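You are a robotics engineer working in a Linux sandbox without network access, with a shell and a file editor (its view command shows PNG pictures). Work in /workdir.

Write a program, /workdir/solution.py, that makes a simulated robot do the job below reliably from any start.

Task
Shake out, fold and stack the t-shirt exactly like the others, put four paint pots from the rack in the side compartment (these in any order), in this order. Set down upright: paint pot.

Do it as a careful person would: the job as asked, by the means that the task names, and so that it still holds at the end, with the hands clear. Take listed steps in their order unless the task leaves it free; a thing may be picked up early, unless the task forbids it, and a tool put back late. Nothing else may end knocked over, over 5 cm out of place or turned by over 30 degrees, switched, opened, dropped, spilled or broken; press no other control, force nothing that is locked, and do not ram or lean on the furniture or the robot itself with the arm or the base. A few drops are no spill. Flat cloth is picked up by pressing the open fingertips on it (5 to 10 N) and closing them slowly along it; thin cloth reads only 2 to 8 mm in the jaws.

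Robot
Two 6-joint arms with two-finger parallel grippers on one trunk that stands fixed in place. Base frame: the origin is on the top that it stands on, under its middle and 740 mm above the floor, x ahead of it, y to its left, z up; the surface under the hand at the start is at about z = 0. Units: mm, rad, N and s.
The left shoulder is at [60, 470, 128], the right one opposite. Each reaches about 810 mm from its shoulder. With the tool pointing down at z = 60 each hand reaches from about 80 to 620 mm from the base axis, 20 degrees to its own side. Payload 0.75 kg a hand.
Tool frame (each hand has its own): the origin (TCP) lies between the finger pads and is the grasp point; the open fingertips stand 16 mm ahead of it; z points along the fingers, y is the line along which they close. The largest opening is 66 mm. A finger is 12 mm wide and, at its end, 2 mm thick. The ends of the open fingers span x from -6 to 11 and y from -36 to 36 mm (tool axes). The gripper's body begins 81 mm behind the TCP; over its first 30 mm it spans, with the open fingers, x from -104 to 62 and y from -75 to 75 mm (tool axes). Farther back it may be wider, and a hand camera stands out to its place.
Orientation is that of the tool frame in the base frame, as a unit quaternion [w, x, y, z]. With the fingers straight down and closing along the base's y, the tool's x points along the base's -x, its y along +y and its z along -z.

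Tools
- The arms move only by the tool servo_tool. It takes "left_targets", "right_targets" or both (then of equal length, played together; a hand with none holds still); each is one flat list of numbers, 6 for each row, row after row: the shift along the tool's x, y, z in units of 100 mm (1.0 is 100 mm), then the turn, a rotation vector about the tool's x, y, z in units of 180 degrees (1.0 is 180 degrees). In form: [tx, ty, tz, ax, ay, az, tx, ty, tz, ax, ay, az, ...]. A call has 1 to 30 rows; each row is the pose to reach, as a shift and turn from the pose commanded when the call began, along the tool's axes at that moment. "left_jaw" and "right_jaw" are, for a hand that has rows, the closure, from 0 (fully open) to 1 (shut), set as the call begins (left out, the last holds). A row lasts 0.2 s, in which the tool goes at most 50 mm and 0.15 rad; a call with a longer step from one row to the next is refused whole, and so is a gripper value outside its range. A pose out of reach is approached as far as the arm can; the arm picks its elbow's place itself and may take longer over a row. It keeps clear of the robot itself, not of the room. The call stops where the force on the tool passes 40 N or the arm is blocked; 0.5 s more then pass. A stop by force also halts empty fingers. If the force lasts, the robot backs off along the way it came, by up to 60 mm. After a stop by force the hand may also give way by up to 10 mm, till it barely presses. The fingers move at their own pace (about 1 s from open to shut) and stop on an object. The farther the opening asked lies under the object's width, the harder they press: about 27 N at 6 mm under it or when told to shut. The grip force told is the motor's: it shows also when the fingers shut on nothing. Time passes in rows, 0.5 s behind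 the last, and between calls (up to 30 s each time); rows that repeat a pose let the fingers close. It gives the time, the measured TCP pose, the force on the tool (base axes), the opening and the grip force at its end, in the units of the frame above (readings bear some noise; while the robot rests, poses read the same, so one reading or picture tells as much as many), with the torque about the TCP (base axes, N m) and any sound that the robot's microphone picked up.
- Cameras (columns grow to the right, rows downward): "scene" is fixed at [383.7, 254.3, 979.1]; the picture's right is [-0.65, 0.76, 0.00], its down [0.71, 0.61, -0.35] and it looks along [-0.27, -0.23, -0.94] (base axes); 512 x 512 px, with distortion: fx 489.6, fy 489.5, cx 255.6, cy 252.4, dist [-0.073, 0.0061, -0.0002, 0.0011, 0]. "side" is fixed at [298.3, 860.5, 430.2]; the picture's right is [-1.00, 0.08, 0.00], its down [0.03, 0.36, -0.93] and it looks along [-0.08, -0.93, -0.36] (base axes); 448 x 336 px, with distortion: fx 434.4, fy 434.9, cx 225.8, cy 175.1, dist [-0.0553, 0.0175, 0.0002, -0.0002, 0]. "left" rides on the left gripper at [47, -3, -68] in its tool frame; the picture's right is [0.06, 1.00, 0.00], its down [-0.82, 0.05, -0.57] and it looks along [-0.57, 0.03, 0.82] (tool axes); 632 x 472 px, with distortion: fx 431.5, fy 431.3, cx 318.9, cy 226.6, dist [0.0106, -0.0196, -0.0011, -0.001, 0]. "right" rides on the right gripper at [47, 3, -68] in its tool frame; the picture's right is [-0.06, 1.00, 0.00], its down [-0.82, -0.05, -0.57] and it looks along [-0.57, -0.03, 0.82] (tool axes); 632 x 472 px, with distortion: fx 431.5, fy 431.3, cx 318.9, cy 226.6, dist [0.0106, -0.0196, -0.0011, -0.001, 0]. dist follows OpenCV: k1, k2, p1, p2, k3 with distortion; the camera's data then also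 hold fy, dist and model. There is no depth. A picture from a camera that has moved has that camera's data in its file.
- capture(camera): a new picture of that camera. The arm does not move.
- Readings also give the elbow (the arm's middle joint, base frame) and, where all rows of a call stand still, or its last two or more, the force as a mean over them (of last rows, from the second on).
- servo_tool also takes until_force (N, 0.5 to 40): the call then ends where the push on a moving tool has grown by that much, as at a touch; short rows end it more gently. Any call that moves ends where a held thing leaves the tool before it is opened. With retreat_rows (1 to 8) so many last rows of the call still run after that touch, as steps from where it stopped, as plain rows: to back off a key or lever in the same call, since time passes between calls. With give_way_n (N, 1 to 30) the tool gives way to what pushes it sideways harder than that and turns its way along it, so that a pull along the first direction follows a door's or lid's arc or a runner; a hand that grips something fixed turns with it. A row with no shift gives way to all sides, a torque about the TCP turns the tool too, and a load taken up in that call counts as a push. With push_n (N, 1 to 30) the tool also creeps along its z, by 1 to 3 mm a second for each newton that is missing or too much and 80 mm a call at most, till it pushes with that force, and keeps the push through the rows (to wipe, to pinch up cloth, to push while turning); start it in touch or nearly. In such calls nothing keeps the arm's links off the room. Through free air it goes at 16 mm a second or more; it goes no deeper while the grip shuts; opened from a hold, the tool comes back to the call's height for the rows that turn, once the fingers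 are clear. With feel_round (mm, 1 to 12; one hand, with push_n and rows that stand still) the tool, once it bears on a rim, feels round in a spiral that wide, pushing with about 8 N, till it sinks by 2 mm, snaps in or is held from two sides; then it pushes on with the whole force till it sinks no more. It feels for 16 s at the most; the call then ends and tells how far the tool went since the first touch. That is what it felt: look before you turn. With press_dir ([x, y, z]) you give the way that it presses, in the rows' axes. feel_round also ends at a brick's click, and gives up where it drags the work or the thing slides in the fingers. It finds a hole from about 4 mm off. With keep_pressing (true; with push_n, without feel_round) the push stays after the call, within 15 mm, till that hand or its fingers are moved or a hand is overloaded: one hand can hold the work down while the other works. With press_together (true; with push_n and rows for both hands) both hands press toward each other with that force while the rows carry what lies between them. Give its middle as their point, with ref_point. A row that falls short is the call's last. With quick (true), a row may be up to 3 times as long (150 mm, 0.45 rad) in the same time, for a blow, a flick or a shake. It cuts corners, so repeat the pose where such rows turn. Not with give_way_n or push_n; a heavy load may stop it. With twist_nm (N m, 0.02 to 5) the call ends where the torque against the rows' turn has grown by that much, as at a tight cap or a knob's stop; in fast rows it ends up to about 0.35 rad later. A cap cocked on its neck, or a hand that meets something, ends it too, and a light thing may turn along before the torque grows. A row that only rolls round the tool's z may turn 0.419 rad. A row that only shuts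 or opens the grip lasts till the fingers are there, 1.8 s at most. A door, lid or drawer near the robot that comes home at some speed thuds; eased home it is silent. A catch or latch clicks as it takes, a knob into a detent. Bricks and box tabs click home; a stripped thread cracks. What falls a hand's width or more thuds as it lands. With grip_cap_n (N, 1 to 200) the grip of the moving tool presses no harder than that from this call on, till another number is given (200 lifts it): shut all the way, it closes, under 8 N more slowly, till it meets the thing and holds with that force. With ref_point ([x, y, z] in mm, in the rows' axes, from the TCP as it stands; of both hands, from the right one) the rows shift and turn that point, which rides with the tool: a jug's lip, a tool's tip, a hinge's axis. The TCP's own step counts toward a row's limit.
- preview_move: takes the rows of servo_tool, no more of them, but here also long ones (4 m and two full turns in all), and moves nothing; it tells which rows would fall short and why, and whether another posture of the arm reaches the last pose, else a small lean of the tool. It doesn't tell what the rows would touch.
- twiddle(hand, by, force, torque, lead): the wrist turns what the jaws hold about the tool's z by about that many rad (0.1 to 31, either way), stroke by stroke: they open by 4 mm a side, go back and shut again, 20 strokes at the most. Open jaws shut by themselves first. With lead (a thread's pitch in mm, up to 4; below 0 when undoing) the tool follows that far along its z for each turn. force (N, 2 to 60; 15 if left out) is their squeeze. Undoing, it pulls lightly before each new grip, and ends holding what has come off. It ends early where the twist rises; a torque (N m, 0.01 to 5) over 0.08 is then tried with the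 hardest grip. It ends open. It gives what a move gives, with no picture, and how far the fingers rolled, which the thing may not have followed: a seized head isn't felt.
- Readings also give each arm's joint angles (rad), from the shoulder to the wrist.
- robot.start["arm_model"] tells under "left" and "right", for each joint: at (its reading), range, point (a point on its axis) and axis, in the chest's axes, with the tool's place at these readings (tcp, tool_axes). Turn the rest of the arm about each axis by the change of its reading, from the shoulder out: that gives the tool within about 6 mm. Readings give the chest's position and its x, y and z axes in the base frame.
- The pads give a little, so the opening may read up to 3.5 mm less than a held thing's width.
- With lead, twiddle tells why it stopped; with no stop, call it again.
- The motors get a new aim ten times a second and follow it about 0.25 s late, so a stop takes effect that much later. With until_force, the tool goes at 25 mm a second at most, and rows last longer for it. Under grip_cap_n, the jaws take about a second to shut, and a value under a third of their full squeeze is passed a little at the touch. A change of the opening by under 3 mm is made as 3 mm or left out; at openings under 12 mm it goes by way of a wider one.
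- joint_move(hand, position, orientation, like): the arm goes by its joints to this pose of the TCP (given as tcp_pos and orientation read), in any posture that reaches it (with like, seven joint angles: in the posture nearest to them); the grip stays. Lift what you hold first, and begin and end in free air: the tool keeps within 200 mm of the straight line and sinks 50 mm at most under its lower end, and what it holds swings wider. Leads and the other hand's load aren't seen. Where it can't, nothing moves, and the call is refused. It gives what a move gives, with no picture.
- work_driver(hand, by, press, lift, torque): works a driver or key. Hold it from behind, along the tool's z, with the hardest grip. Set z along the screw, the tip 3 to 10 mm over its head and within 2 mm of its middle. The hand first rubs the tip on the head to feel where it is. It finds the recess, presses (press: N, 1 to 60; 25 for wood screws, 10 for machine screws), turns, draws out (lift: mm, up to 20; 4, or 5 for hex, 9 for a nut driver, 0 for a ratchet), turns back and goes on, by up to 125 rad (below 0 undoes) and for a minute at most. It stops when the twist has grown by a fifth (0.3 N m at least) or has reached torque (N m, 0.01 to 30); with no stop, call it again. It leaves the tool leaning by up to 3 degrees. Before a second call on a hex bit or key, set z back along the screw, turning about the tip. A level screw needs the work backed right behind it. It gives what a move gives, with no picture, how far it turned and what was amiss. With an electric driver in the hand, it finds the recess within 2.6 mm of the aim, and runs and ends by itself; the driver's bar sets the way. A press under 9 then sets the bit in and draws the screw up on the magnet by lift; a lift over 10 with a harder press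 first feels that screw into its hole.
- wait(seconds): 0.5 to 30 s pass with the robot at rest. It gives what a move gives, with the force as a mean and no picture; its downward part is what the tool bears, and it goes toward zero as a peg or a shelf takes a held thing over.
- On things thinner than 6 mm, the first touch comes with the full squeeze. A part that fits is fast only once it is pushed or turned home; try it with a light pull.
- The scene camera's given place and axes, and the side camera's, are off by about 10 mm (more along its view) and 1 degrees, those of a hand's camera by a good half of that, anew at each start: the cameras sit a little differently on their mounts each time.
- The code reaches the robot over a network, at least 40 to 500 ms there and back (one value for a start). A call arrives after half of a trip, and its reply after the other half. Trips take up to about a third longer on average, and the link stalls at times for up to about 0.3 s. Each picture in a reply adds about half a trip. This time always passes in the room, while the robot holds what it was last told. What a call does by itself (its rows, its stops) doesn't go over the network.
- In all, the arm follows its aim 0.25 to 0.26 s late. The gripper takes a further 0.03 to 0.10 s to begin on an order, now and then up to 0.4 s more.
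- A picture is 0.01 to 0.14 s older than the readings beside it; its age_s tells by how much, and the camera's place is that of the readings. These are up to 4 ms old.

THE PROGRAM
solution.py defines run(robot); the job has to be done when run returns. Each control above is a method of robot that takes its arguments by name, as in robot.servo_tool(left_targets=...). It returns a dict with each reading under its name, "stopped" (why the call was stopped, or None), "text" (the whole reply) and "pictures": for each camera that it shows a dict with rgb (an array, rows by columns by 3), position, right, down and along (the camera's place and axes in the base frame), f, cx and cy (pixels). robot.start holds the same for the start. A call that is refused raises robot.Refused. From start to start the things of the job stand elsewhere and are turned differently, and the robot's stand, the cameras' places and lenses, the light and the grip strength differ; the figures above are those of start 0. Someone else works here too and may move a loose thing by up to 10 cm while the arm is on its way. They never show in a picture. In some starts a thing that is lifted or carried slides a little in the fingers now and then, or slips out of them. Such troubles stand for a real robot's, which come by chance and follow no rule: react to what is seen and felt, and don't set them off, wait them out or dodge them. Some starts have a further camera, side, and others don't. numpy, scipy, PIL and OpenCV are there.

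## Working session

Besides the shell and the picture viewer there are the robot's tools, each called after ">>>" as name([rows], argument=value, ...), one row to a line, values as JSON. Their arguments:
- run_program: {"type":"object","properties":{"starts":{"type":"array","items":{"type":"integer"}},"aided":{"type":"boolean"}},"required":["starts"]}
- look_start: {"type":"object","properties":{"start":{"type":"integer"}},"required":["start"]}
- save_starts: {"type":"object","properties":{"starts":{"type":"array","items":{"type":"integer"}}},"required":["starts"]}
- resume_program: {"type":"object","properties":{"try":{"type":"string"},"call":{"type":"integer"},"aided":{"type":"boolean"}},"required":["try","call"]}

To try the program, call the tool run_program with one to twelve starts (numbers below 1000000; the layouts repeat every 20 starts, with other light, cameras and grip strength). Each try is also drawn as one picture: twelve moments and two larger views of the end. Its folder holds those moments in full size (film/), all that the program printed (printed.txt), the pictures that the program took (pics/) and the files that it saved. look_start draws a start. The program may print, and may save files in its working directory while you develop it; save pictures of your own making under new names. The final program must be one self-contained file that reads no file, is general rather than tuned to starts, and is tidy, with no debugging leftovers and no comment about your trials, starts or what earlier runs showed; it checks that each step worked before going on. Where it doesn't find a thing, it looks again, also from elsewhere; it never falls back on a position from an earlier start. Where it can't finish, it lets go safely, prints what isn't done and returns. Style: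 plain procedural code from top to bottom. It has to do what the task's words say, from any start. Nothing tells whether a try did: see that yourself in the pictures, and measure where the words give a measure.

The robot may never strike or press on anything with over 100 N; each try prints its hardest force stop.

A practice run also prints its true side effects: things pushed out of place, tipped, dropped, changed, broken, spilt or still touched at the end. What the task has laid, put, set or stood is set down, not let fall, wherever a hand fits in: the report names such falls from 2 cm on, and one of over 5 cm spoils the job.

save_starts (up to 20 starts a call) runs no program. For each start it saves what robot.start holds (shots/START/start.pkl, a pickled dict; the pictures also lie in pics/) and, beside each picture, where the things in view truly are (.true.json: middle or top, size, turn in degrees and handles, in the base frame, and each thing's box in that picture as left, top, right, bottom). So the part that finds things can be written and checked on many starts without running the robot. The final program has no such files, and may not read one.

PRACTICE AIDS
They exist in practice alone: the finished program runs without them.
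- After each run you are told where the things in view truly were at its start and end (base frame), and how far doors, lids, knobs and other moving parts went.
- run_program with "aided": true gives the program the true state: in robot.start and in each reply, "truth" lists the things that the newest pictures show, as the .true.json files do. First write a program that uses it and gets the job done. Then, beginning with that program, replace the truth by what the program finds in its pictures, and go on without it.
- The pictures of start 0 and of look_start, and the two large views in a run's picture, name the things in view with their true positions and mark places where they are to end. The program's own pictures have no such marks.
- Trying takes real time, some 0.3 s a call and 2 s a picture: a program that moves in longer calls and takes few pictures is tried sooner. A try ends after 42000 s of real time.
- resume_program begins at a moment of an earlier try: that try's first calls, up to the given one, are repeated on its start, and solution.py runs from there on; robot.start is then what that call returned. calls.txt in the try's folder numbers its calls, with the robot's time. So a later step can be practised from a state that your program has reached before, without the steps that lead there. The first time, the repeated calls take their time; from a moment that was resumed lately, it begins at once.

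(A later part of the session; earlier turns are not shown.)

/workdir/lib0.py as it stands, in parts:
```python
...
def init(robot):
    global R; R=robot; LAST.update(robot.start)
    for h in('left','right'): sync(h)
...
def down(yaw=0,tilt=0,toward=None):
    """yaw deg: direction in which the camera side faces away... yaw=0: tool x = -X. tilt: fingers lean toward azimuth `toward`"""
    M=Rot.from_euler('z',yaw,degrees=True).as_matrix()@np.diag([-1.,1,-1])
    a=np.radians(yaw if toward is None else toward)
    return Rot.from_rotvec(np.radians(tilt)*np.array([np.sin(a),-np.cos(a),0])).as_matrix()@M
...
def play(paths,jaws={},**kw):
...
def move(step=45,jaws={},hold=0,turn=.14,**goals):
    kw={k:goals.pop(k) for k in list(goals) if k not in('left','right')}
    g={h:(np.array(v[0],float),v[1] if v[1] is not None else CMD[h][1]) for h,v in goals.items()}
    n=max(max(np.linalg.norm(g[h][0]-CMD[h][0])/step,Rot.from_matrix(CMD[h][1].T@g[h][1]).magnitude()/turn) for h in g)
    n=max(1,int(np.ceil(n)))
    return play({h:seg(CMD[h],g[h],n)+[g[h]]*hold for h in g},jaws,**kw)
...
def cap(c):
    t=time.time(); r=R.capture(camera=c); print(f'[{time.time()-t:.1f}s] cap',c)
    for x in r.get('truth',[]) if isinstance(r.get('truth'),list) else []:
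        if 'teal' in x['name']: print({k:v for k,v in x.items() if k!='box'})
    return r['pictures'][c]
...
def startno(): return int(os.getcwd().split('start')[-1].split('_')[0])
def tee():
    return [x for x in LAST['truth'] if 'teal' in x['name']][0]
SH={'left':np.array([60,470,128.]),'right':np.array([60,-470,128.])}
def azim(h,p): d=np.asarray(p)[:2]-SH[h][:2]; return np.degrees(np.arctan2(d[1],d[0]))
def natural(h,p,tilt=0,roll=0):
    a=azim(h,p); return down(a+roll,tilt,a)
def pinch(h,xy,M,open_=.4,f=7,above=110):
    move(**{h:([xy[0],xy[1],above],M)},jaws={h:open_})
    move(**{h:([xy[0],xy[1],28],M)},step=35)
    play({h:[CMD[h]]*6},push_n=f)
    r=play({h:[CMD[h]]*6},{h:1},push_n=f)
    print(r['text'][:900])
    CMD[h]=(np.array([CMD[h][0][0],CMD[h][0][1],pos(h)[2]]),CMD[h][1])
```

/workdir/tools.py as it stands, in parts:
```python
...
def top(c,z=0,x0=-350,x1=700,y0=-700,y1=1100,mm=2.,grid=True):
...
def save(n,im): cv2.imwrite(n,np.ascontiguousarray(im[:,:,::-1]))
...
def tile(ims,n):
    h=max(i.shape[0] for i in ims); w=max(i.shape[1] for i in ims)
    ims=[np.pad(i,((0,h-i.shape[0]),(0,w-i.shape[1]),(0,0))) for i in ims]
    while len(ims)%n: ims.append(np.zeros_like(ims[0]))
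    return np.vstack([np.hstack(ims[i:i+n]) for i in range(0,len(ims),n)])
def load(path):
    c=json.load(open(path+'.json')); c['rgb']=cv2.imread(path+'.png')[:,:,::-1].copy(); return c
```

>>> run_program(starts=[0,1,2,4], aided=true)

```text
start 0: the program ran to its end; ended at 28 s after 17 calls; force stops 0; side effects: none; picture: runs/003_start0/film.png
truly, at the start (base frame, mm): teal t-shirt middle [325.0, 336.0, 30.0], its own corners (two of the hem, then the upper outer ends) [[371.0, 270.0, 2.0], [352.0, 351.0, 5.0], [390.0, 394.0, 1.0], [310.0, 232.0, 1.0]], the middle of its top edge [266.0, 418.0, 9.0], 18% lying open; paint pot middle [151.0, -168.0, 30.0], turned 85.0 degrees; side compartment top [376.0, -11.0, 4.0], turned 88.0 degrees; paint pot middle [166.0, 12.0, 30.0], turned 85.0 degrees; paint pot middle [161.0, -48.0, 30.0], turned 85.0 degrees; paint pot middle [156.0, -108.0, 30.0], turned 85.0 degrees; folded t-shirt middle [374.0, -183.0, 35.0], turned 89.0 degrees; gift box middle [372.0, -136.0, 15.0], turned 88.0 degrees; folded t-shirt middle [368.0, -183.0, 14.0], turned 87.0 degrees; rack middle [158.0, -78.0, 5.0], turned 85.0 degrees
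truly, at the end (base frame, mm): teal t-shirt middle [342.0, 420.0, 15.0], its own corners (two of the hem, then the upper outer ends) [[370.0, 337.0, 41.0], [395.0, 236.0, 2.0], [294.0, 240.0, 1.0], [368.0, 593.0, 10.0]], the middle of its top edge [330.0, 394.0, 25.0], 34% lying open; paint pot middle [151.0, -168.0, 30.0], turned 85.0 degrees; side compartment top [376.0, -11.0, 4.0], turned 88.0 degrees; paint pot middle [166.0, 12.0, 30.0], turned 85.0 degrees; paint pot middle [161.0, -48.0, 30.0], turned 85.0 degrees; paint pot middle [156.0, -108.0, 30.0], turned 85.0 degrees; folded t-shirt middle [374.0, -183.0, 35.0], turned 89.0 degrees; folded t-shirt middle [368.0, -183.0, 14.0], turned 87.0 degrees; rack middle [158.0, -78.0, 5.0], turned 85.0 degrees; gift box middle [372.0, -136.0, 15.0], turned 88.0 degrees; small stock carton middle [-80.0, 1040.0, 220.0], turned 84.0 degrees; large stock carton middle [-70.0, 1030.0, 85.0], turned 92.0 degrees
': 87.0, 'own_corners': [[370.0, 270.0, 2.0], [353.0, 351.0, 4.0], [390.0, 394.0, 1.0], [313.0, 227.0, 1.0]], 'lies_open': 0.17, 'neck': [265.0, 418.0, 9.0]}
[23.2s] t=14.8 stop=None | l [340 250 372] e=[-0.5  0.  -7.9] F=[-8.7, 5.4, -9.8] w=5.6 | r [ 248 -151  299] e=[-1.8 -0.8 -0.9] F=[0.2, 3.9, 1.2] w=66.0
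[32.9s] t=18.5 stop=None | l [344 251 669] e=[  3.9   1.  -11.4] F=[2.5, -0.8, 2.3] w=5.2 | r [ 248 -151  299] e=[-1.7 -1.  -1.1] F=[-0.3, 3.9, 0.5] w=66.0
[1.8s] cap right
{'name': 'teal t-shirt', 'centre': [358.0, 238.0, 440.0], 'corners': [[462.0, 253.0, 253.0], [353.0, 303.0, 269.0], [274.0, 250.0, 265.0], [401.0, 140.0, 400.0]], 'top_z': 699.0, 'own_corners': [[401.0, 140.0, 400.0], [435.0, 270.0, 212.0], [315.0, 270.0, 215.0], [365.0, 226.0, 673.0]], 'lies_open': 0.11, 'neck': [352.0, 192.0, 424.0]}
[1.7s] cap side
{'name': 'teal t-shirt', 'centre': [359.0, 238.0, 440.0], 'corners': [[465.0, 229.0, 280.0], [355.0, 304.0, 269.0], [275.0, 253.0, 265.0], [400.0, 142.0, 399.0]], 'top_z': 699.0, 'own_corners': [[400.0, 142.0, 399.0], [436.0, 268.0, 212.0], [316.0, 272.0, 215.0], [365.0, 226.0, 673.0]], 'lies_open': 0.11, 'neck': [352.0, 193.0, 424.0]}
[14.6s] t=20.4 stop=None | l [337 153 556] e=[-3.1  3.  -4.1] F=[-0.7, -0.7, 2.8] w=5.2 | r [ 248 -151  299] e=[-1.7 -1.  -1.2] F=[-0.5, 3.6, -0.4] w=66.0
[46.9s] t=24.3 stop=None | l [356 612  28] e=[ -3.7  -7.6 -11.8] F=[-6.9, -3.6, 1.4] w=4.4 | r [ 248 -151  299] e=[-1.7 -1.1 -1.1] F=[-0.5, 2.7, 0.8] w=66.0
[19.1s] t=25.9 stop=None | l [356 613  28] e=[ -3.6  -7.1 -12.2] F=[-1.3, -0.2, 0.7] w=45.8 | r [ 248 -151  299] e=[-1.7 -1.1 -1.2] F=[-0.1, 2.7, 1.4] w=66.0
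[10.0s] t=28.0 stop=None | l [199 748 282] e=[ -0.7  -2.2 -18.1] F=[-2.9, -7.0, -5.4] w=45.8 | r [ 248 -151  299] e=[-1.7 -1.2 -1.2] F=[-0.8, 2.3, 0.3] w=66.0
[0.7s] cap scene
{'name': 'teal t-shirt', 'centre': [342.0, 420.0, 15.0], 'corners': [[378.0, 634.0, 9.0], [361.0, 645.0, 5.0], [233.0, 278.0, 2.0], [388.0, 230.0, 9.0]], 'top_z': 53.0, 'own_corners': [[370.0, 337.0, 41.0], [395.0, 236.0, 2.0], [294.0, 240.0, 1.0], [368.0, 593.0, 10.0]], 'lies_open': 0.34, 'neck': [330.0, 394.0, 25.0]}
[0.6s] cap right
{'name': 'teal t-shirt', 'centre': [342.0, 420.0, 15.0], 'corners': [[378.0, 634.0, 9.0], [361.0, 645.0, 5.0], [233.0, 278.0, 2.0], [388.0, 230.0, 9.0]], 'top_z': 53.0, 'own_corners': [[370.0, 337.0, 41.0], [395.0, 236.0, 2.0], [294.0, 240.0, 1.0], [368.0, 593.0, 10.0]], 'lies_open': 0.34, 'neck': [330.0, 394.0, 25.0]}
1798815836.5218713

start 1: the program ran to its end; ended at 36 s after 17 calls; force stops 0; side effects: none; picture: runs/003_start1/film.png
truly, at the start (base frame, mm): teal t-shirt middle [315.0, 335.0, 30.0], its own corners (two of the hem, then the upper outer ends) [[244.0, 298.0, 2.0], [327.0, 307.0, 5.0], [364.0, 264.0, 1.0], [215.0, 364.0, 1.0]], the middle of its top edge [404.0, 383.0, 9.0], 17% lying open; paint pot middle [140.0, -189.0, 30.0], turned 91.0 degrees; side compartment top [371.0, -31.0, 4.0], turned 90.0 degrees; paint pot middle [136.0, -9.0, 30.0], turned 91.0 degrees; paint pot middle [139.0, -129.0, 30.0], turned 91.0 degrees; paint pot middle [137.0, -69.0, 30.0], turned 91.0 degrees; folded t-shirt middle [374.0, -203.0, 35.0], turned 90.0 degrees; gift box middle [370.0, -156.0, 15.0], turned 90.0 degrees; folded t-shirt middle [368.0, -204.0, 14.0], turned 89.0 degrees; rack middle [138.0, -99.0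, 5.0], turned 91.0 degrees
truly, at the end (base frame, mm): teal t-shirt middle [376.0, 417.0, 19.0], its own corners (two of the hem, then the upper outer ends) [[248.0, 346.0, 2.0], [340.0, 195.0, 10.0], [384.0, 254.0, 1.0], [347.0, 607.0, 24.0]], the middle of its top edge [412.0, 446.0, 1.0], 35% lying open; paint pot middle [140.0, -189.0, 30.0], turned 91.0 degrees; side compartment top [371.0, -31.0, 4.0], turned 90.0 degrees; paint pot middle [136.0, -9.0, 30.0], turned 91.0 degrees; paint pot middle [139.0, -129.0, 30.0], turned 91.0 degrees; paint pot middle [137.0, -69.0, 30.0], turned 91.0 degrees; folded t-shirt middle [374.0, -203.0, 35.0], turned 90.0 degrees; folded t-shirt middle [368.0, -204.0, 14.0], turned 89.0 degrees; rack middle [138.0, -99.0, 5.0], turned 91.0 degrees; gift box middle [370.0, -156.0, 15.0], turned 90.0 degrees; small stock carton middle [-80.0, 1040.0, 220.0], turned 84.0 degrees; large stock carton middle [-70.0, 1030.0, 85.0], turned 92.0 degrees
.0]], 'top_z': 88.0, 'own_corners': [[244.0, 299.0, 2.0], [327.0, 306.0, 4.0], [365.0, 264.0, 1.0], [213.0, 358.0, 1.0]], 'lies_open': 0.16, 'neck': [404.0, 384.0, 9.0]}
[33.4s] t=19.6 stop=None | l [339 251 375] e=[-0.6  0.8 -5.1] F=[-7.1, 7.6, -11.0] w=6.2 | r [ 247 -151  300] e=[-3.1 -1.  -0.2] F=[0.4, 3.9, 1.0] w=66.0
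[45.0s] t=23.4 stop=None | l [340 252 673] e=[ 0.3  1.6 -7. ] F=[3.3, -4.6, 13.0] w=5.3 | r [ 247 -151  300] e=[-3.4 -1.2  0.2] F=[1.3, 3.0, 1.7] w=66.0
[6.6s] cap right
{'name': 'teal t-shirt', 'centre': [370.0, 234.0, 474.0], 'corners': [[440.0, 157.0, 320.0], [427.0, 299.0, 428.0], [316.0, 294.0, 377.0], [305.0, 183.0, 402.0]], 'top_z': 691.0, 'own_corners': [[305.0, 183.0, 402.0], [357.0, 195.0, 242.0], [376.0, 230.0, 262.0], [351.0, 240.0, 660.0]], 'lies_open': 0.1, 'neck': [393.0, 301.0, 469.0]}
[8.9s] cap side
{'name': 'teal t-shirt', 'centre': [369.0, 236.0, 474.0], 'corners': [[436.0, 158.0, 318.0], [429.0, 299.0, 429.0], [318.0, 301.0, 379.0], [302.0, 190.0, 402.0]], 'top_z': 691.0, 'own_corners': [[302.0, 190.0, 402.0], [355.0, 203.0, 242.0], [373.0, 235.0, 261.0], [351.0, 240.0, 660.0]], 'lies_open': 0.1, 'neck': [395.0, 302.0, 470.0]}
[23.0s] t=26.2 stop=None | l [340 157 560] e=[-0.3  7.  -0.1] F=[0.5, 0.1, 5.1] w=5.3 | r [ 247 -151  300] e=[-3.4 -1.3  0.3] F=[0.0, 2.3, 1.2] w=66.0
[48.3s] t=30.4 stop=None | l [357 611  31] e=[-3.  -8.9 -9.2] F=[-6.3, -3.9, 2.8] w=5.1 | r [ 247 -151  300] e=[-3.4 -1.4  0.3] F=[1.6, 2.5, 0.7] w=66.0
[16.6s] t=32.1 stop=None | l [358 614  30] e=[-2.5 -6.4 -9.6] F=[-3.5, -3.0, 0.8] w=46.2 | r [ 247 -152  300] e=[-3.4 -1.5  0.3] F=[1.2, 2.9, -0.3] w=66.0
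[15.1s] t=34.7 stop=None | l [200 751 285] e=[ -0.5   0.6 -15. ] F=[-2.6, -6.2, -5.6] w=46.2 | r [ 247 -152  300] e=[-3.4 -1.6  0.4] F=[0.9, 3.0, 0.7] w=66.0
[0.8s] cap scene
{'name': 'teal t-shirt', 'centre': [376.0, 417.0, 19.0], 'corners': [[467.0, 261.0, 4.0], [378.0, 620.0, 19.0], [333.0, 632.0, 41.0], [340.0, 195.0, 10.0]], 'top_z': 69.0, 'own_corners': [[248.0, 346.0, 2.0], [340.0, 195.0, 10.0], [384.0, 254.0, 1.0], [347.0, 607.0, 24.0]], 'lies_open': 0.35, 'neck': [412.0, 446.0, 1.0]}
[0.7s] cap right
{'name': 'teal t-shirt', 'centre': [376.0, 417.0, 19.0], 'corners': [[467.0, 261.0, 4.0], [378.0, 620.0, 19.0], [333.0, 632.0, 41.0], [340.0, 195.0, 10.0]], 'top_z': 69.0, 'own_corners': [[248.0, 346.0, 2.0], [340.0, 195.0, 10.0], [384.0, 254.0, 1.0], [347.0, 607.0, 24.0]], 'lies_open': 0.35, 'neck': [412.0, 446.0, 1.0]}
1798815926.0581708

start 2: the program ran to its end; ended at 33 s after 17 calls; force stops 0; side effects: none; picture: runs/003_start2/film.png
truly, at the start (base frame, mm): teal t-shirt middle [324.0, 345.0, 30.0], its own corners (two of the hem, then the upper outer ends) [[391.0, 390.0, 2.0], [310.0, 372.0, 5.0], [268.0, 411.0, 1.0], [427.0, 328.0, 1.0]], the middle of its top edge [241.0, 288.0, 9.0], 17% lying open; paint pot middle [150.0, -110.0, 30.0], turned 89.0 degrees; side compartment top [358.0, -20.0, 4.0], turned 89.0 degrees; paint pot middle [151.0, -50.0, 30.0], turned 89.0 degrees; paint pot middle [148.0, -170.0, 30.0], turned 89.0 degrees; paint pot middle [153.0, 10.0, 30.0], turned 89.0 degrees; folded t-shirt middle [359.0, -192.0, 35.0], turned 90.0 degrees; gift box middle [356.0, -145.0, 15.0], turned 89.0 degrees; folded t-shirt middle [353.0, -193.0, 14.0], turned 88.0 degrees; rack middle [150.0, -80.0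, 5.0], turned 89.0 degrees
truly, at the end (base frame, mm): teal t-shirt middle [360.0, 479.0, 20.0], its own corners (two of the hem, then the upper outer ends) [[383.0, 520.0, 8.0], [290.0, 346.0, 24.0], [347.0, 279.0, 2.0], [402.0, 526.0, 1.0]], the middle of its top edge [299.0, 437.0, 1.0], 27% lying open; paint pot middle [150.0, -110.0, 30.0], turned 89.0 degrees; side compartment top [358.0, -20.0, 4.0], turned 89.0 degrees; paint pot middle [151.0, -50.0, 30.0], turned 89.0 degrees; paint pot middle [148.0, -170.0, 30.0], turned 89.0 degrees; paint pot middle [153.0, 10.0, 30.0], turned 89.0 degrees; folded t-shirt middle [359.0, -192.0, 35.0], turned 90.0 degrees; folded t-shirt middle [353.0, -193.0, 14.0], turned 88.0 degrees; gift box middle [356.0, -145.0, 15.0], turned 89.0 degrees; rack middle [150.0, -80.0, 5.0], turned 89.0 degrees; small stock carton middle [-80.0, 1040.0, 220.0], turned 84.0 degrees; large stock carton middle [-70.0, 1030.0, 85.0], turned 92.0 degrees
op_z': 83.0, 'own_corners': [[390.0, 391.0, 1.0], [310.0, 372.0, 4.0], [268.0, 411.0, 1.0], [428.0, 328.0, 1.0]], 'lies_open': 0.17, 'neck': [241.0, 287.0, 8.0]}
[25.0s] t=16.0 stop=None | l [344 250 369] e=[  3.6  -0.2 -10.6] F=[-7.4, 6.8, -9.6] w=6.6 | r [ 248 -149  299] e=[-2.5  0.7 -1.1] F=[1.0, 4.6, 1.0] w=65.9
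[32.8s] t=20.1 stop=None | l [343 245 667] e=[  2.7  -4.8 -12.9] F=[-2.1, -1.3, -6.1] w=4.7 | r [ 248 -150  299] e=[-2.5  0.5 -1.1] F=[1.4, 3.7, 1.3] w=65.9
[4.3s] cap right
{'name': 'teal t-shirt', 'centre': [357.0, 222.0, 532.0], 'corners': [[416.0, 166.0, 502.0], [399.0, 304.0, 592.0], [282.0, 249.0, 459.0], [322.0, 131.0, 480.0]], 'top_z': 705.0, 'own_corners': [[384.0, 256.0, 504.0], [315.0, 200.0, 390.0], [382.0, 171.0, 333.0], [408.0, 283.0, 495.0]], 'lies_open': 0.11, 'neck': [348.0, 275.0, 436.0]}
[5.2s] cap side
{'name': 'teal t-shirt', 'centre': [356.0, 222.0, 532.0], 'corners': [[415.0, 167.0, 501.0], [398.0, 305.0, 592.0], [282.0, 249.0, 459.0], [321.0, 131.0, 480.0]], 'top_z': 705.0, 'own_corners': [[383.0, 256.0, 504.0], [312.0, 198.0, 391.0], [377.0, 169.0, 333.0], [407.0, 284.0, 495.0]], 'lies_open': 0.11, 'neck': [346.0, 276.0, 436.0]}
[19.3s] t=23.1 stop=None | l [341 150 558] e=[ 0.7 -0.3 -2.3] F=[1.3, 1.0, 2.0] w=4.3 | r [ 247 -150  299] e=[-2.6  0.4 -1.1] F=[0.5, 2.5, 1.3] w=65.9
[43.9s] t=27.2 stop=None | l [359 610  33] e=[ -1.4 -10.3  -7.1] F=[-6.3, -5.4, 2.2] w=4.3 | r [ 247 -150  299] e=[-2.6  0.3 -1. ] F=[1.3, 2.7, 0.1] w=65.9
[17.2s] t=28.9 stop=None | l [359 612  32] e=[-0.7 -8.3 -8.3] F=[-5.5, -2.9, 1.1] w=46.0 | r [ 247 -150  299] e=[-2.6  0.3 -1. ] F=[0.7, 1.8, -0.2] w=65.9
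[13.9s] t=31.4 stop=None | l [199 745 282] e=[ -1.4  -4.9 -17.5] F=[-2.2, -6.5, -5.0] w=46.0 | r [ 247 -150  299] e=[-2.6  0.2 -1. ] F=[1.6, 2.3, 1.3] w=65.9
[0.8s] cap scene
{'name': 'teal t-shirt', 'centre': [360.0, 479.0, 20.0], 'corners': [[366.0, 277.0, 10.0], [386.0, 632.0, 11.0], [339.0, 610.0, 26.0], [287.0, 336.0, 6.0]], 'top_z': 62.0, 'own_corners': [[383.0, 520.0, 8.0], [290.0, 346.0, 24.0], [347.0, 279.0, 2.0], [402.0, 526.0, 1.0]], 'lies_open': 0.27, 'neck': [299.0, 437.0, 1.0]}
[0.7s] cap right
{'name': 'teal t-shirt', 'centre': [360.0, 479.0, 20.0], 'corners': [[366.0, 277.0, 10.0], [386.0, 632.0, 11.0], [339.0, 610.0, 26.0], [287.0, 336.0, 6.0]], 'top_z': 62.0, 'own_corners': [[383.0, 520.0, 8.0], [290.0, 346.0, 24.0], [347.0, 279.0, 2.0], [402.0, 526.0, 1.0]], 'lies_open': 0.27, 'neck': [299.0, 437.0, 1.0]}
1798815865.178964

start 4: the program ran to its end; ended at 32 s after 17 calls; force stops 0; side effects: none; picture: runs/003_start4/film.png
truly, at the start (base frame, mm): teal t-shirt middle [325.0, 335.0, 30.0], its own corners (two of the hem, then the upper outer ends) [[365.0, 266.0, 2.0], [353.0, 348.0, 5.0], [394.0, 387.0, 1.0], [301.0, 234.0, 1.0]], the middle of its top edge [273.0, 422.0, 9.0], 17% lying open; paint pot middle [136.0, -56.0, 30.0], turned 92.0 degrees; side compartment top [358.0, -6.0, 4.0], turned 96.0 degrees; paint pot middle [138.0, -116.0, 30.0], turned 92.0 degrees; paint pot middle [134.0, 4.0, 30.0], turned 92.0 degrees; paint pot middle [140.0, -176.0, 30.0], turned 92.0 degrees; folded t-shirt middle [379.0, -177.0, 35.0], turned 96.0 degrees; gift box middle [370.0, -131.0, 15.0], turned 96.0 degrees; folded t-shirt middle [369.0, -184.0, 14.0], turned 95.0 degrees; rack middle [137.0, -86.0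, 5.0], turned 92.0 degrees
truly, at the end (base frame, mm): teal t-shirt middle [341.0, 449.0, 18.0], its own corners (two of the hem, then the upper outer ends) [[400.0, 487.0, 48.0], [356.0, 547.0, 16.0], [372.0, 608.0, 17.0], [286.0, 211.0, 7.0]], the middle of its top edge [398.0, 356.0, 11.0], 36% lying open; paint pot middle [136.0, -56.0, 30.0], turned 92.0 degrees; side compartment top [358.0, -6.0, 4.0], turned 96.0 degrees; paint pot middle [138.0, -116.0, 30.0], turned 92.0 degrees; paint pot middle [134.0, 4.0, 30.0], turned 92.0 degrees; paint pot middle [140.0, -176.0, 30.0], turned 92.0 degrees; folded t-shirt middle [379.0, -177.0, 35.0], turned 96.0 degrees; folded t-shirt middle [369.0, -184.0, 14.0], turned 95.0 degrees; gift box middle [370.0, -131.0, 15.0], turned 96.0 degrees; rack middle [137.0, -86.0, 5.0], turned 92.0 degrees; small stock carton middle [-80.0, 1040.0, 220.0], turned 84.0 degrees; large stock carton middle [-70.0, 1030.0, 85.0], turned 92.0 degrees
z': 87.0, 'own_corners': [[366.0, 267.0, 2.0], [350.0, 348.0, 4.0], [390.0, 391.0, 1.0], [301.0, 234.0, 1.0]], 'lies_open': 0.17, 'neck': [273.0, 423.0, 9.0]}
[17.0s] t=18.0 stop=None | l [338 250 371] e=[-2.1  0.  -8.7] F=[-7.6, 7.0, -11.3] w=3.0 | r [ 247 -151  299] e=[-2.6 -0.8 -1. ] F=[0.7, 3.0, 1.4] w=65.9
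[24.0s] t=21.9 stop=None | l [342 250 668] e=[  2.2  -0.1 -12.5] F=[0.4, -4.0, 1.9] w=1.7 | r [ 247 -151  299] e=[-2.6 -0.9 -1.1] F=[0.5, 1.9, 0.5] w=65.9
[1.9s] cap right
{'name': 'teal t-shirt', 'centre': [364.0, 229.0, 471.0], 'corners': [[411.0, 178.0, 407.0], [408.0, 289.0, 600.0], [321.0, 305.0, 515.0], [320.0, 157.0, 230.0]], 'top_z': 675.0, 'own_corners': [[322.0, 188.0, 541.0], [377.0, 233.0, 594.0], [370.0, 220.0, 662.0], [332.0, 163.0, 223.0]], 'lies_open': 0.09, 'neck': [370.0, 203.0, 387.0]}
[1.9s] cap side
{'name': 'teal t-shirt', 'centre': [367.0, 230.0, 471.0], 'corners': [[416.0, 177.0, 408.0], [409.0, 289.0, 601.0], [325.0, 306.0, 515.0], [325.0, 157.0, 230.0]], 'top_z': 675.0, 'own_corners': [[324.0, 189.0, 541.0], [378.0, 233.0, 594.0], [370.0, 220.0, 662.0], [337.0, 164.0, 223.0]], 'lies_open': 0.09, 'neck': [376.0, 203.0, 387.0]}
[9.6s] t=24.0 stop=None | l [340 153 556] e=[ 0.2  3.  -3.9] F=[1.3, 0.5, 3.6] w=1.7 | r [ 247 -151  299] e=[-2.6 -1.  -1.1] F=[1.2, 2.8, 1.5] w=65.9
[31.2s] t=27.9 stop=None | l [358 612  27] e=[ -2.5  -8.5 -12.7] F=[-7.1, -3.5, 1.2] w=1.7 | r [ 247 -151  299] e=[-2.6 -1.1 -1.1] F=[0.4, 1.7, 0.4] w=65.9
[13.6s] t=29.3 stop=None | l [359 613  27] e=[ -1.1  -6.8 -13.2] F=[-4.4, -2.5, 0.5] w=46.4 | r [ 247 -151  299] e=[-2.6 -1.1 -1.1] F=[1.3, 1.6, -0.1] w=65.9
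[10.3s] t=31.6 stop=None | l [201 747 284] e=[  1.   -3.  -16.1] F=[-4.0, -7.5, -6.1] w=46.4 | r [ 247 -151  299] e=[-2.6 -1.2 -1.1] F=[0.3, 2.0, 0.6] w=65.9
[0.7s] cap scene
{'name': 'teal t-shirt', 'centre': [341.0, 449.0, 18.0], 'corners': [[427.0, 289.0, 15.0], [435.0, 603.0, 2.0], [267.0, 572.0, 14.0], [286.0, 211.0, 7.0]], 'top_z': 65.0, 'own_corners': [[400.0, 487.0, 48.0], [356.0, 547.0, 16.0], [372.0, 608.0, 17.0], [286.0, 211.0, 7.0]], 'lies_open': 0.36, 'neck': [398.0, 356.0, 11.0]}
[0.6s] cap right
{'name': 'teal t-shirt', 'centre': [341.0, 449.0, 18.0], 'corners': [[427.0, 289.0, 15.0], [435.0, 603.0, 2.0], [267.0, 572.0, 14.0], [286.0, 211.0, 7.0]], 'top_z': 65.0, 'own_corners': [[400.0, 487.0, 48.0], [356.0, 547.0, 16.0], [372.0, 608.0, 17.0], [286.0, 211.0, 7.0]], 'lies_open': 0.36, 'neck': [398.0, 356.0, 11.0]}
1798815822.7479436
```

```bash
cd /workdir; for s in 0 1 2 4; do head -1 runs/003_start$s/printed.txt; done; sed -n 2,40p runs/003_start0/printed.txt | cut -c1-260 | grep -v "^right\|^chest\|elbow\|joint" | head -24; ls runs/003_start0/pics | grep png | xargs
cat >> tools.py <<'E'
import glob
def pics(run,cam=''):
    return [load(f[:-4]) for f in sorted(glob.glob(f'/workdir/runs/{run}/pics/*{cam}.png'))]
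E
python3 -c "
from tools import *
ims=[]
for s in (0,1,2,4):
    r=f'003_start{s}'
    ims+=[cv2.resize(pics(r,'left')[1]['rgb'],None,fx=.65,fy=.65),cv2.resize(pics(r,'right')[1]['rgb'][::-1,::-1],None,fx=.65,fy=.65),pics(r,'side')[1]['rgb'][:306,:410],top(pics(r,'scene')[1],x0=50,x1=600,y0=0,y1=750,mm=1.8)]
save('v/a.png',tile(ims,4))
"
```

```text
1798815631.4455464
1798815631.446531
1798815631.3775094
1798815631.3747528
[1.4s] t=3.0 stop=None | l [284 211 285] e=[0.  0.1 0. ] F=[-1.3, 1.3, -2.1] w=66.0 | r [ 249 -150  300] e=[-1.1  0.3  0.2] F=[2.9, 6.2, 5.1] w=66.0
[1.6s] t=6.2 stop=None | l [312 240 115] e=[ 0.8 -1.9  4.8] F=[-0.4, -0.4, 3.3] w=40.0 | r [ 248 -150  300] e=[-1.9 -0.3  0. ] F=[0.3, 5.4, 1.5] w=66.0
[3.2s] t=7.4 stop=None | l [314 239  33] e=[ 2.1 -2.7  5.4] F=[0.2, -1.2, 3.5] w=40.0 | r [ 248 -150  300] e=[-1.9 -0.4 -0.2] F=[1.8, 4.6, 2.1] w=66.0
[17.9s] t=9.7 stop=None | l [315 238  20] e=[ 3.3 -3.7 -8.3] F=[-2.0, 2.2, 14.8] w=39.4 | r [ 248 -151  300] e=[-1.9 -0.6 -0.4] F=[1.2, 4.2, 1.8] w=66.0
[27.6s] t=12.3 stop=None | l [314 238  20] e=[ 2.8 -4.1 -8.3] F=[-1.3, 0.7, 9.7] w=6.0 | r [ 248 -151  299] e=[-1.8 -0.6 -0.8] F=[1.2, 4.3, 1.8] w=66.0
clock: 12.3
left_tcp_pos: [314.2, 237.8, 19.7]
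left_orientation: [0.01, 0.755, 0.655, -0.002]
left_contact_force: [-1.3, 0.7, 9.7]
left_mean force: [-1.09, 0.48, 10.01]
left_moment: [0.09, 0.05, 0.08]
left_gripper_width: 6.0
left_grasp_force: 18.2
[1.9s] cap left
{'name': 'teal t-shirt', 'centre': [327.0, 334.0, 29.0], 'corners': [[400.0, 411.0, 14.0], [262.0, 436.0, 6.0], [301.0, 207.0, 9.0], [326.0, 209.0, 17.0]], 'top_z': 87.0, 'own_corners': [[370.0, 270.0, 2.0], [353.0, 351.0, 4.0], [390.0, 394.0, 1.0], [313.0, 22
[23.2s] t=14.8 stop=None | l [340 250 372] e=[-0.5  0.  -7.9] F=[-8.7, 5.4, -9.8] w=5.6 | r [ 248 -151  299] e=[-1.8 -0.8 -0.9] F=[0.2, 3.9, 1.2] w=66.0
[32.9s] t=18.5 stop=None | l [344 251 669] e=[  3.9   1.  -11.4] F=[2.5, -0.8, 2.3] w=5.2 | r [ 248 -151  299] e=[-1.7 -1.  -1.1] F=[-0.3, 3.9, 0.5] w=66.0
[1.8s] cap right
{'name': 'teal t-shirt', 'centre': [358.0, 238.0, 440.0], 'corners': [[462.0, 253.0, 253.0], [353.0, 303.0, 269.0], [274.0, 250.0, 265.0], [401.0, 140.0, 400.0]], 'top_z': 699.0, 'own_corners': [[401.0, 140.0, 400.0], [435.0, 270.0, 212.0], [315.0, 270.0, 215.
[1.7s] cap side
{'name': 'teal t-shirt', 'centre': [359.0, 238.0, 440.0], 'corners': [[465.0, 229.0, 280.0], [355.0, 304.0, 269.0], [275.0, 253.0, 265.0], [400.0, 142.0, 399.0]], 'top_z': 699.0, 'own_corners': [[400.0, 142.0, 399.0], [436.0, 268.0, 212.0], [316.0, 272.0, 215.
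[14.6s] t=20.4 stop=None | l [337 153 556] e=[-3.1  3.  -4.1] F=[-0.7, -0.7, 2.8] w=5.2 | r [ 248 -151  299] e=[-1.7 -1.  -1.2] F=[-0.5, 3.6, -0.4] w=66.0
[46.9s] t=24.3 stop=None | l [356 612  28] e=[ -3.7  -7.6 -11.8] F=[-6.9, -3.6, 1.4] w=4.4 | r [ 248 -151  299] e=[-1.7 -1.1 -1.1] F=[-0.5, 2.7, 0.8] w=66.0
[19.1s] t=25.9 stop=None | l [356 613  28] e=[ -3.6  -7.1 -12.2] F=[-1.3, -0.2, 0.7] w=45.8 | r [ 248 -151  299] e=[-1.7 -1.1 -1.2] F=[-0.1, 2.7, 1.4] w=66.0
000_left.png 000_right.png 000_scene.png 000_side.png 009_left.png 013_right.png 014_side.png 020_scene.png 021_right.png
```

View /workdir/v/a.png

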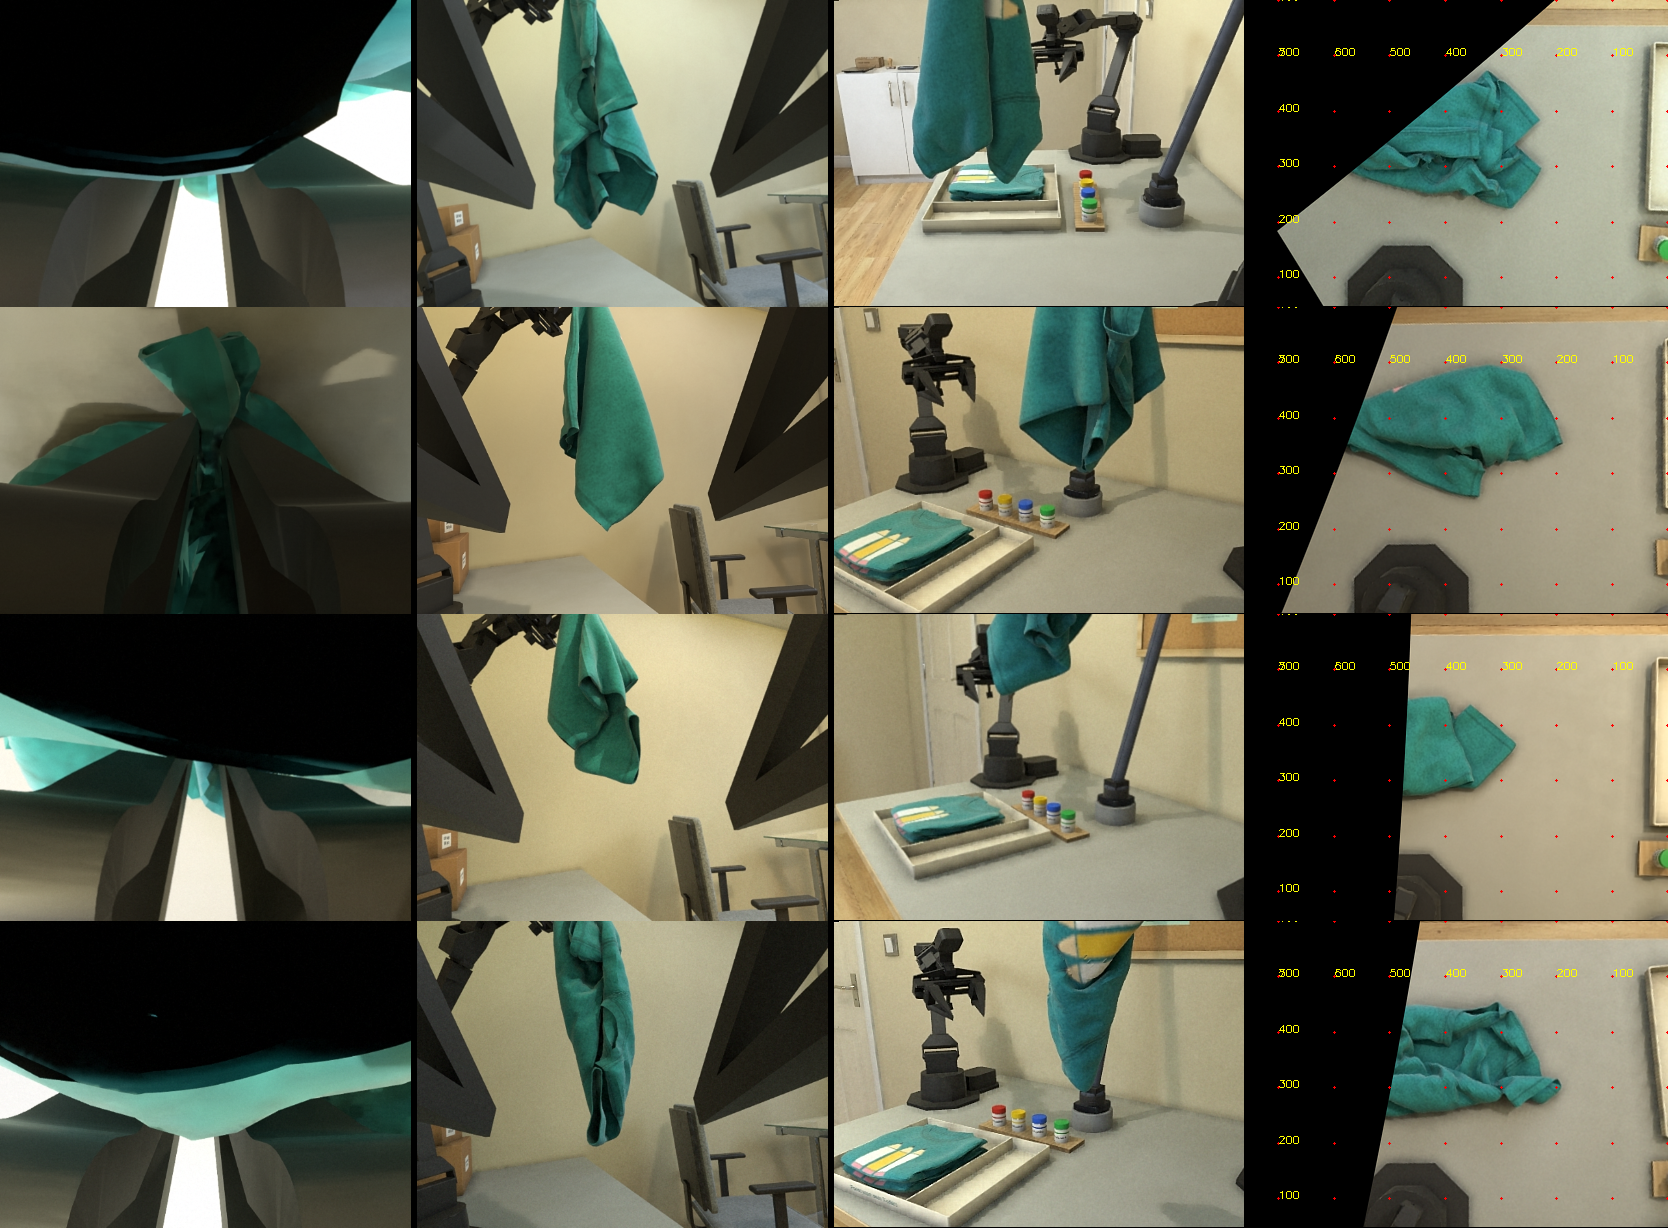

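```bash
cd /workdir; python3 - <<'E'
s=open('lib0.py').read()
s=s.replace("R=None;","_LOG=open('log.txt','a')\ndef print(*a,**k): _LOG.write(' '.join(str(x) for x in a)+'\\n'); _LOG.flush()\nR=None;")
s=s.replace("    print(r['text'][:900])\n","")
s=s.replace("print({k:v for k,v in x.items() if k!='box'})","print('   TRUE',np.int32(x['own_corners']).tolist(),x['neck'],x['lies_open'],x['top_z'])")
open('lib0.py','w').write(s)
E
cat > solution.py <<'E'
import sys,os; sys.path.insert(0,'/workdir')
from lib0 import *
def look(h,at,frm):
    a=np.array(at,float)-frm; a/=np.linalg.norm(a); az=np.degrees(np.arctan2(a[1],a[0])); el=np.degrees(np.arccos(-a[2]))
    M=down(az,el-35-8); return (np.array(frm)-M@np.array([47,0,-68]),M)
def run(robot):
    init(robot); s=startno()
    if s==3:
        for frm,at in (([330,-200,330],[372,-200,40]),([130,-200,230],[270,-200,40]),([370,-480,200],[370,-280,30])):
            move(right=look('right',at,frm)); cap('right')
        move(right=([200,-400,300],down(0)))
        for frm,at in (([370,130,170],[370,-100,30]),([200,100,170],[270,-120,30])):
            move(left=look('left',at,frm)); cap('left')
        move(left=([325,336,250],down(0)))
    cap('scene')
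    t=tee(); c=np.array(t['centre'])
    p=np.array(t['own_corners'][3]); d=(p-c)[:2]; d/=np.linalg.norm(d)
    move(right=([250,-100,250],natural('right',[330,330],30)))
    yaw=np.degrees(np.arctan2(d[1],d[0])); a=azim('left',p); yaw=(yaw-a+90)%180-90+a
    pinch('left',p[:2]-d*8,down(yaw))
    q=[330,200,380]; move(left=(q,down(yaw)))
    q=[300,110,520]; move(left=(q,down(-70,50)))
    q=[300,130,430]; move(left=(q,down(-70,40)))
    q=[300,500,80]; move(left=(q,down(-90,0)))
    cap('scene')
    t=tee(); p=np.array(t['own_corners'][2])
    d=np.array([0,1.]); r=np.linalg.norm(p[:2]-SH['right'][:2]); tilt=np.clip(np.degrees(np.arcsin(np.clip((r+15-575)/200,0,1))),0,45)
    pinch('right',p[:2]+d*12,natural('right',p,tilt))
    move(right=([420,70,420],natural('right',[420,70],75)),left=([420,500,420],down(-30,40)))
    cap('side')
    pr,Mr=CMD['right']; pl,Ml=CMD['left']
    dz=np.array([0,0,-90.])
    play({'left':[(pl+dz,Ml),(pl,Ml)]*3+[(pl,Ml)],'right':[(pr+dz,Mr),(pr,Mr)]*3+[(pr,Mr)]},quick=True)
    cap('side')
    move(right=([520,70,300],natural('right',[520,70],75)),left=([520,515,300],down(-30,30)))
    move(right=([200,75,45],natural('right',[200,70],20)),left=([200,520,45],down(-90,0)),step=35)
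    play({h:[CMD[h]] for h in CMD},{'left':.4,'right':.4})
    move(right=([200,75,150],None),left=([200,520,150],None))
    move(right=([200,-250,300],down(30)),left=([150,700,300],down(0)))
    cap('scene'); cap('side')
E
```

```text
(no output)
```

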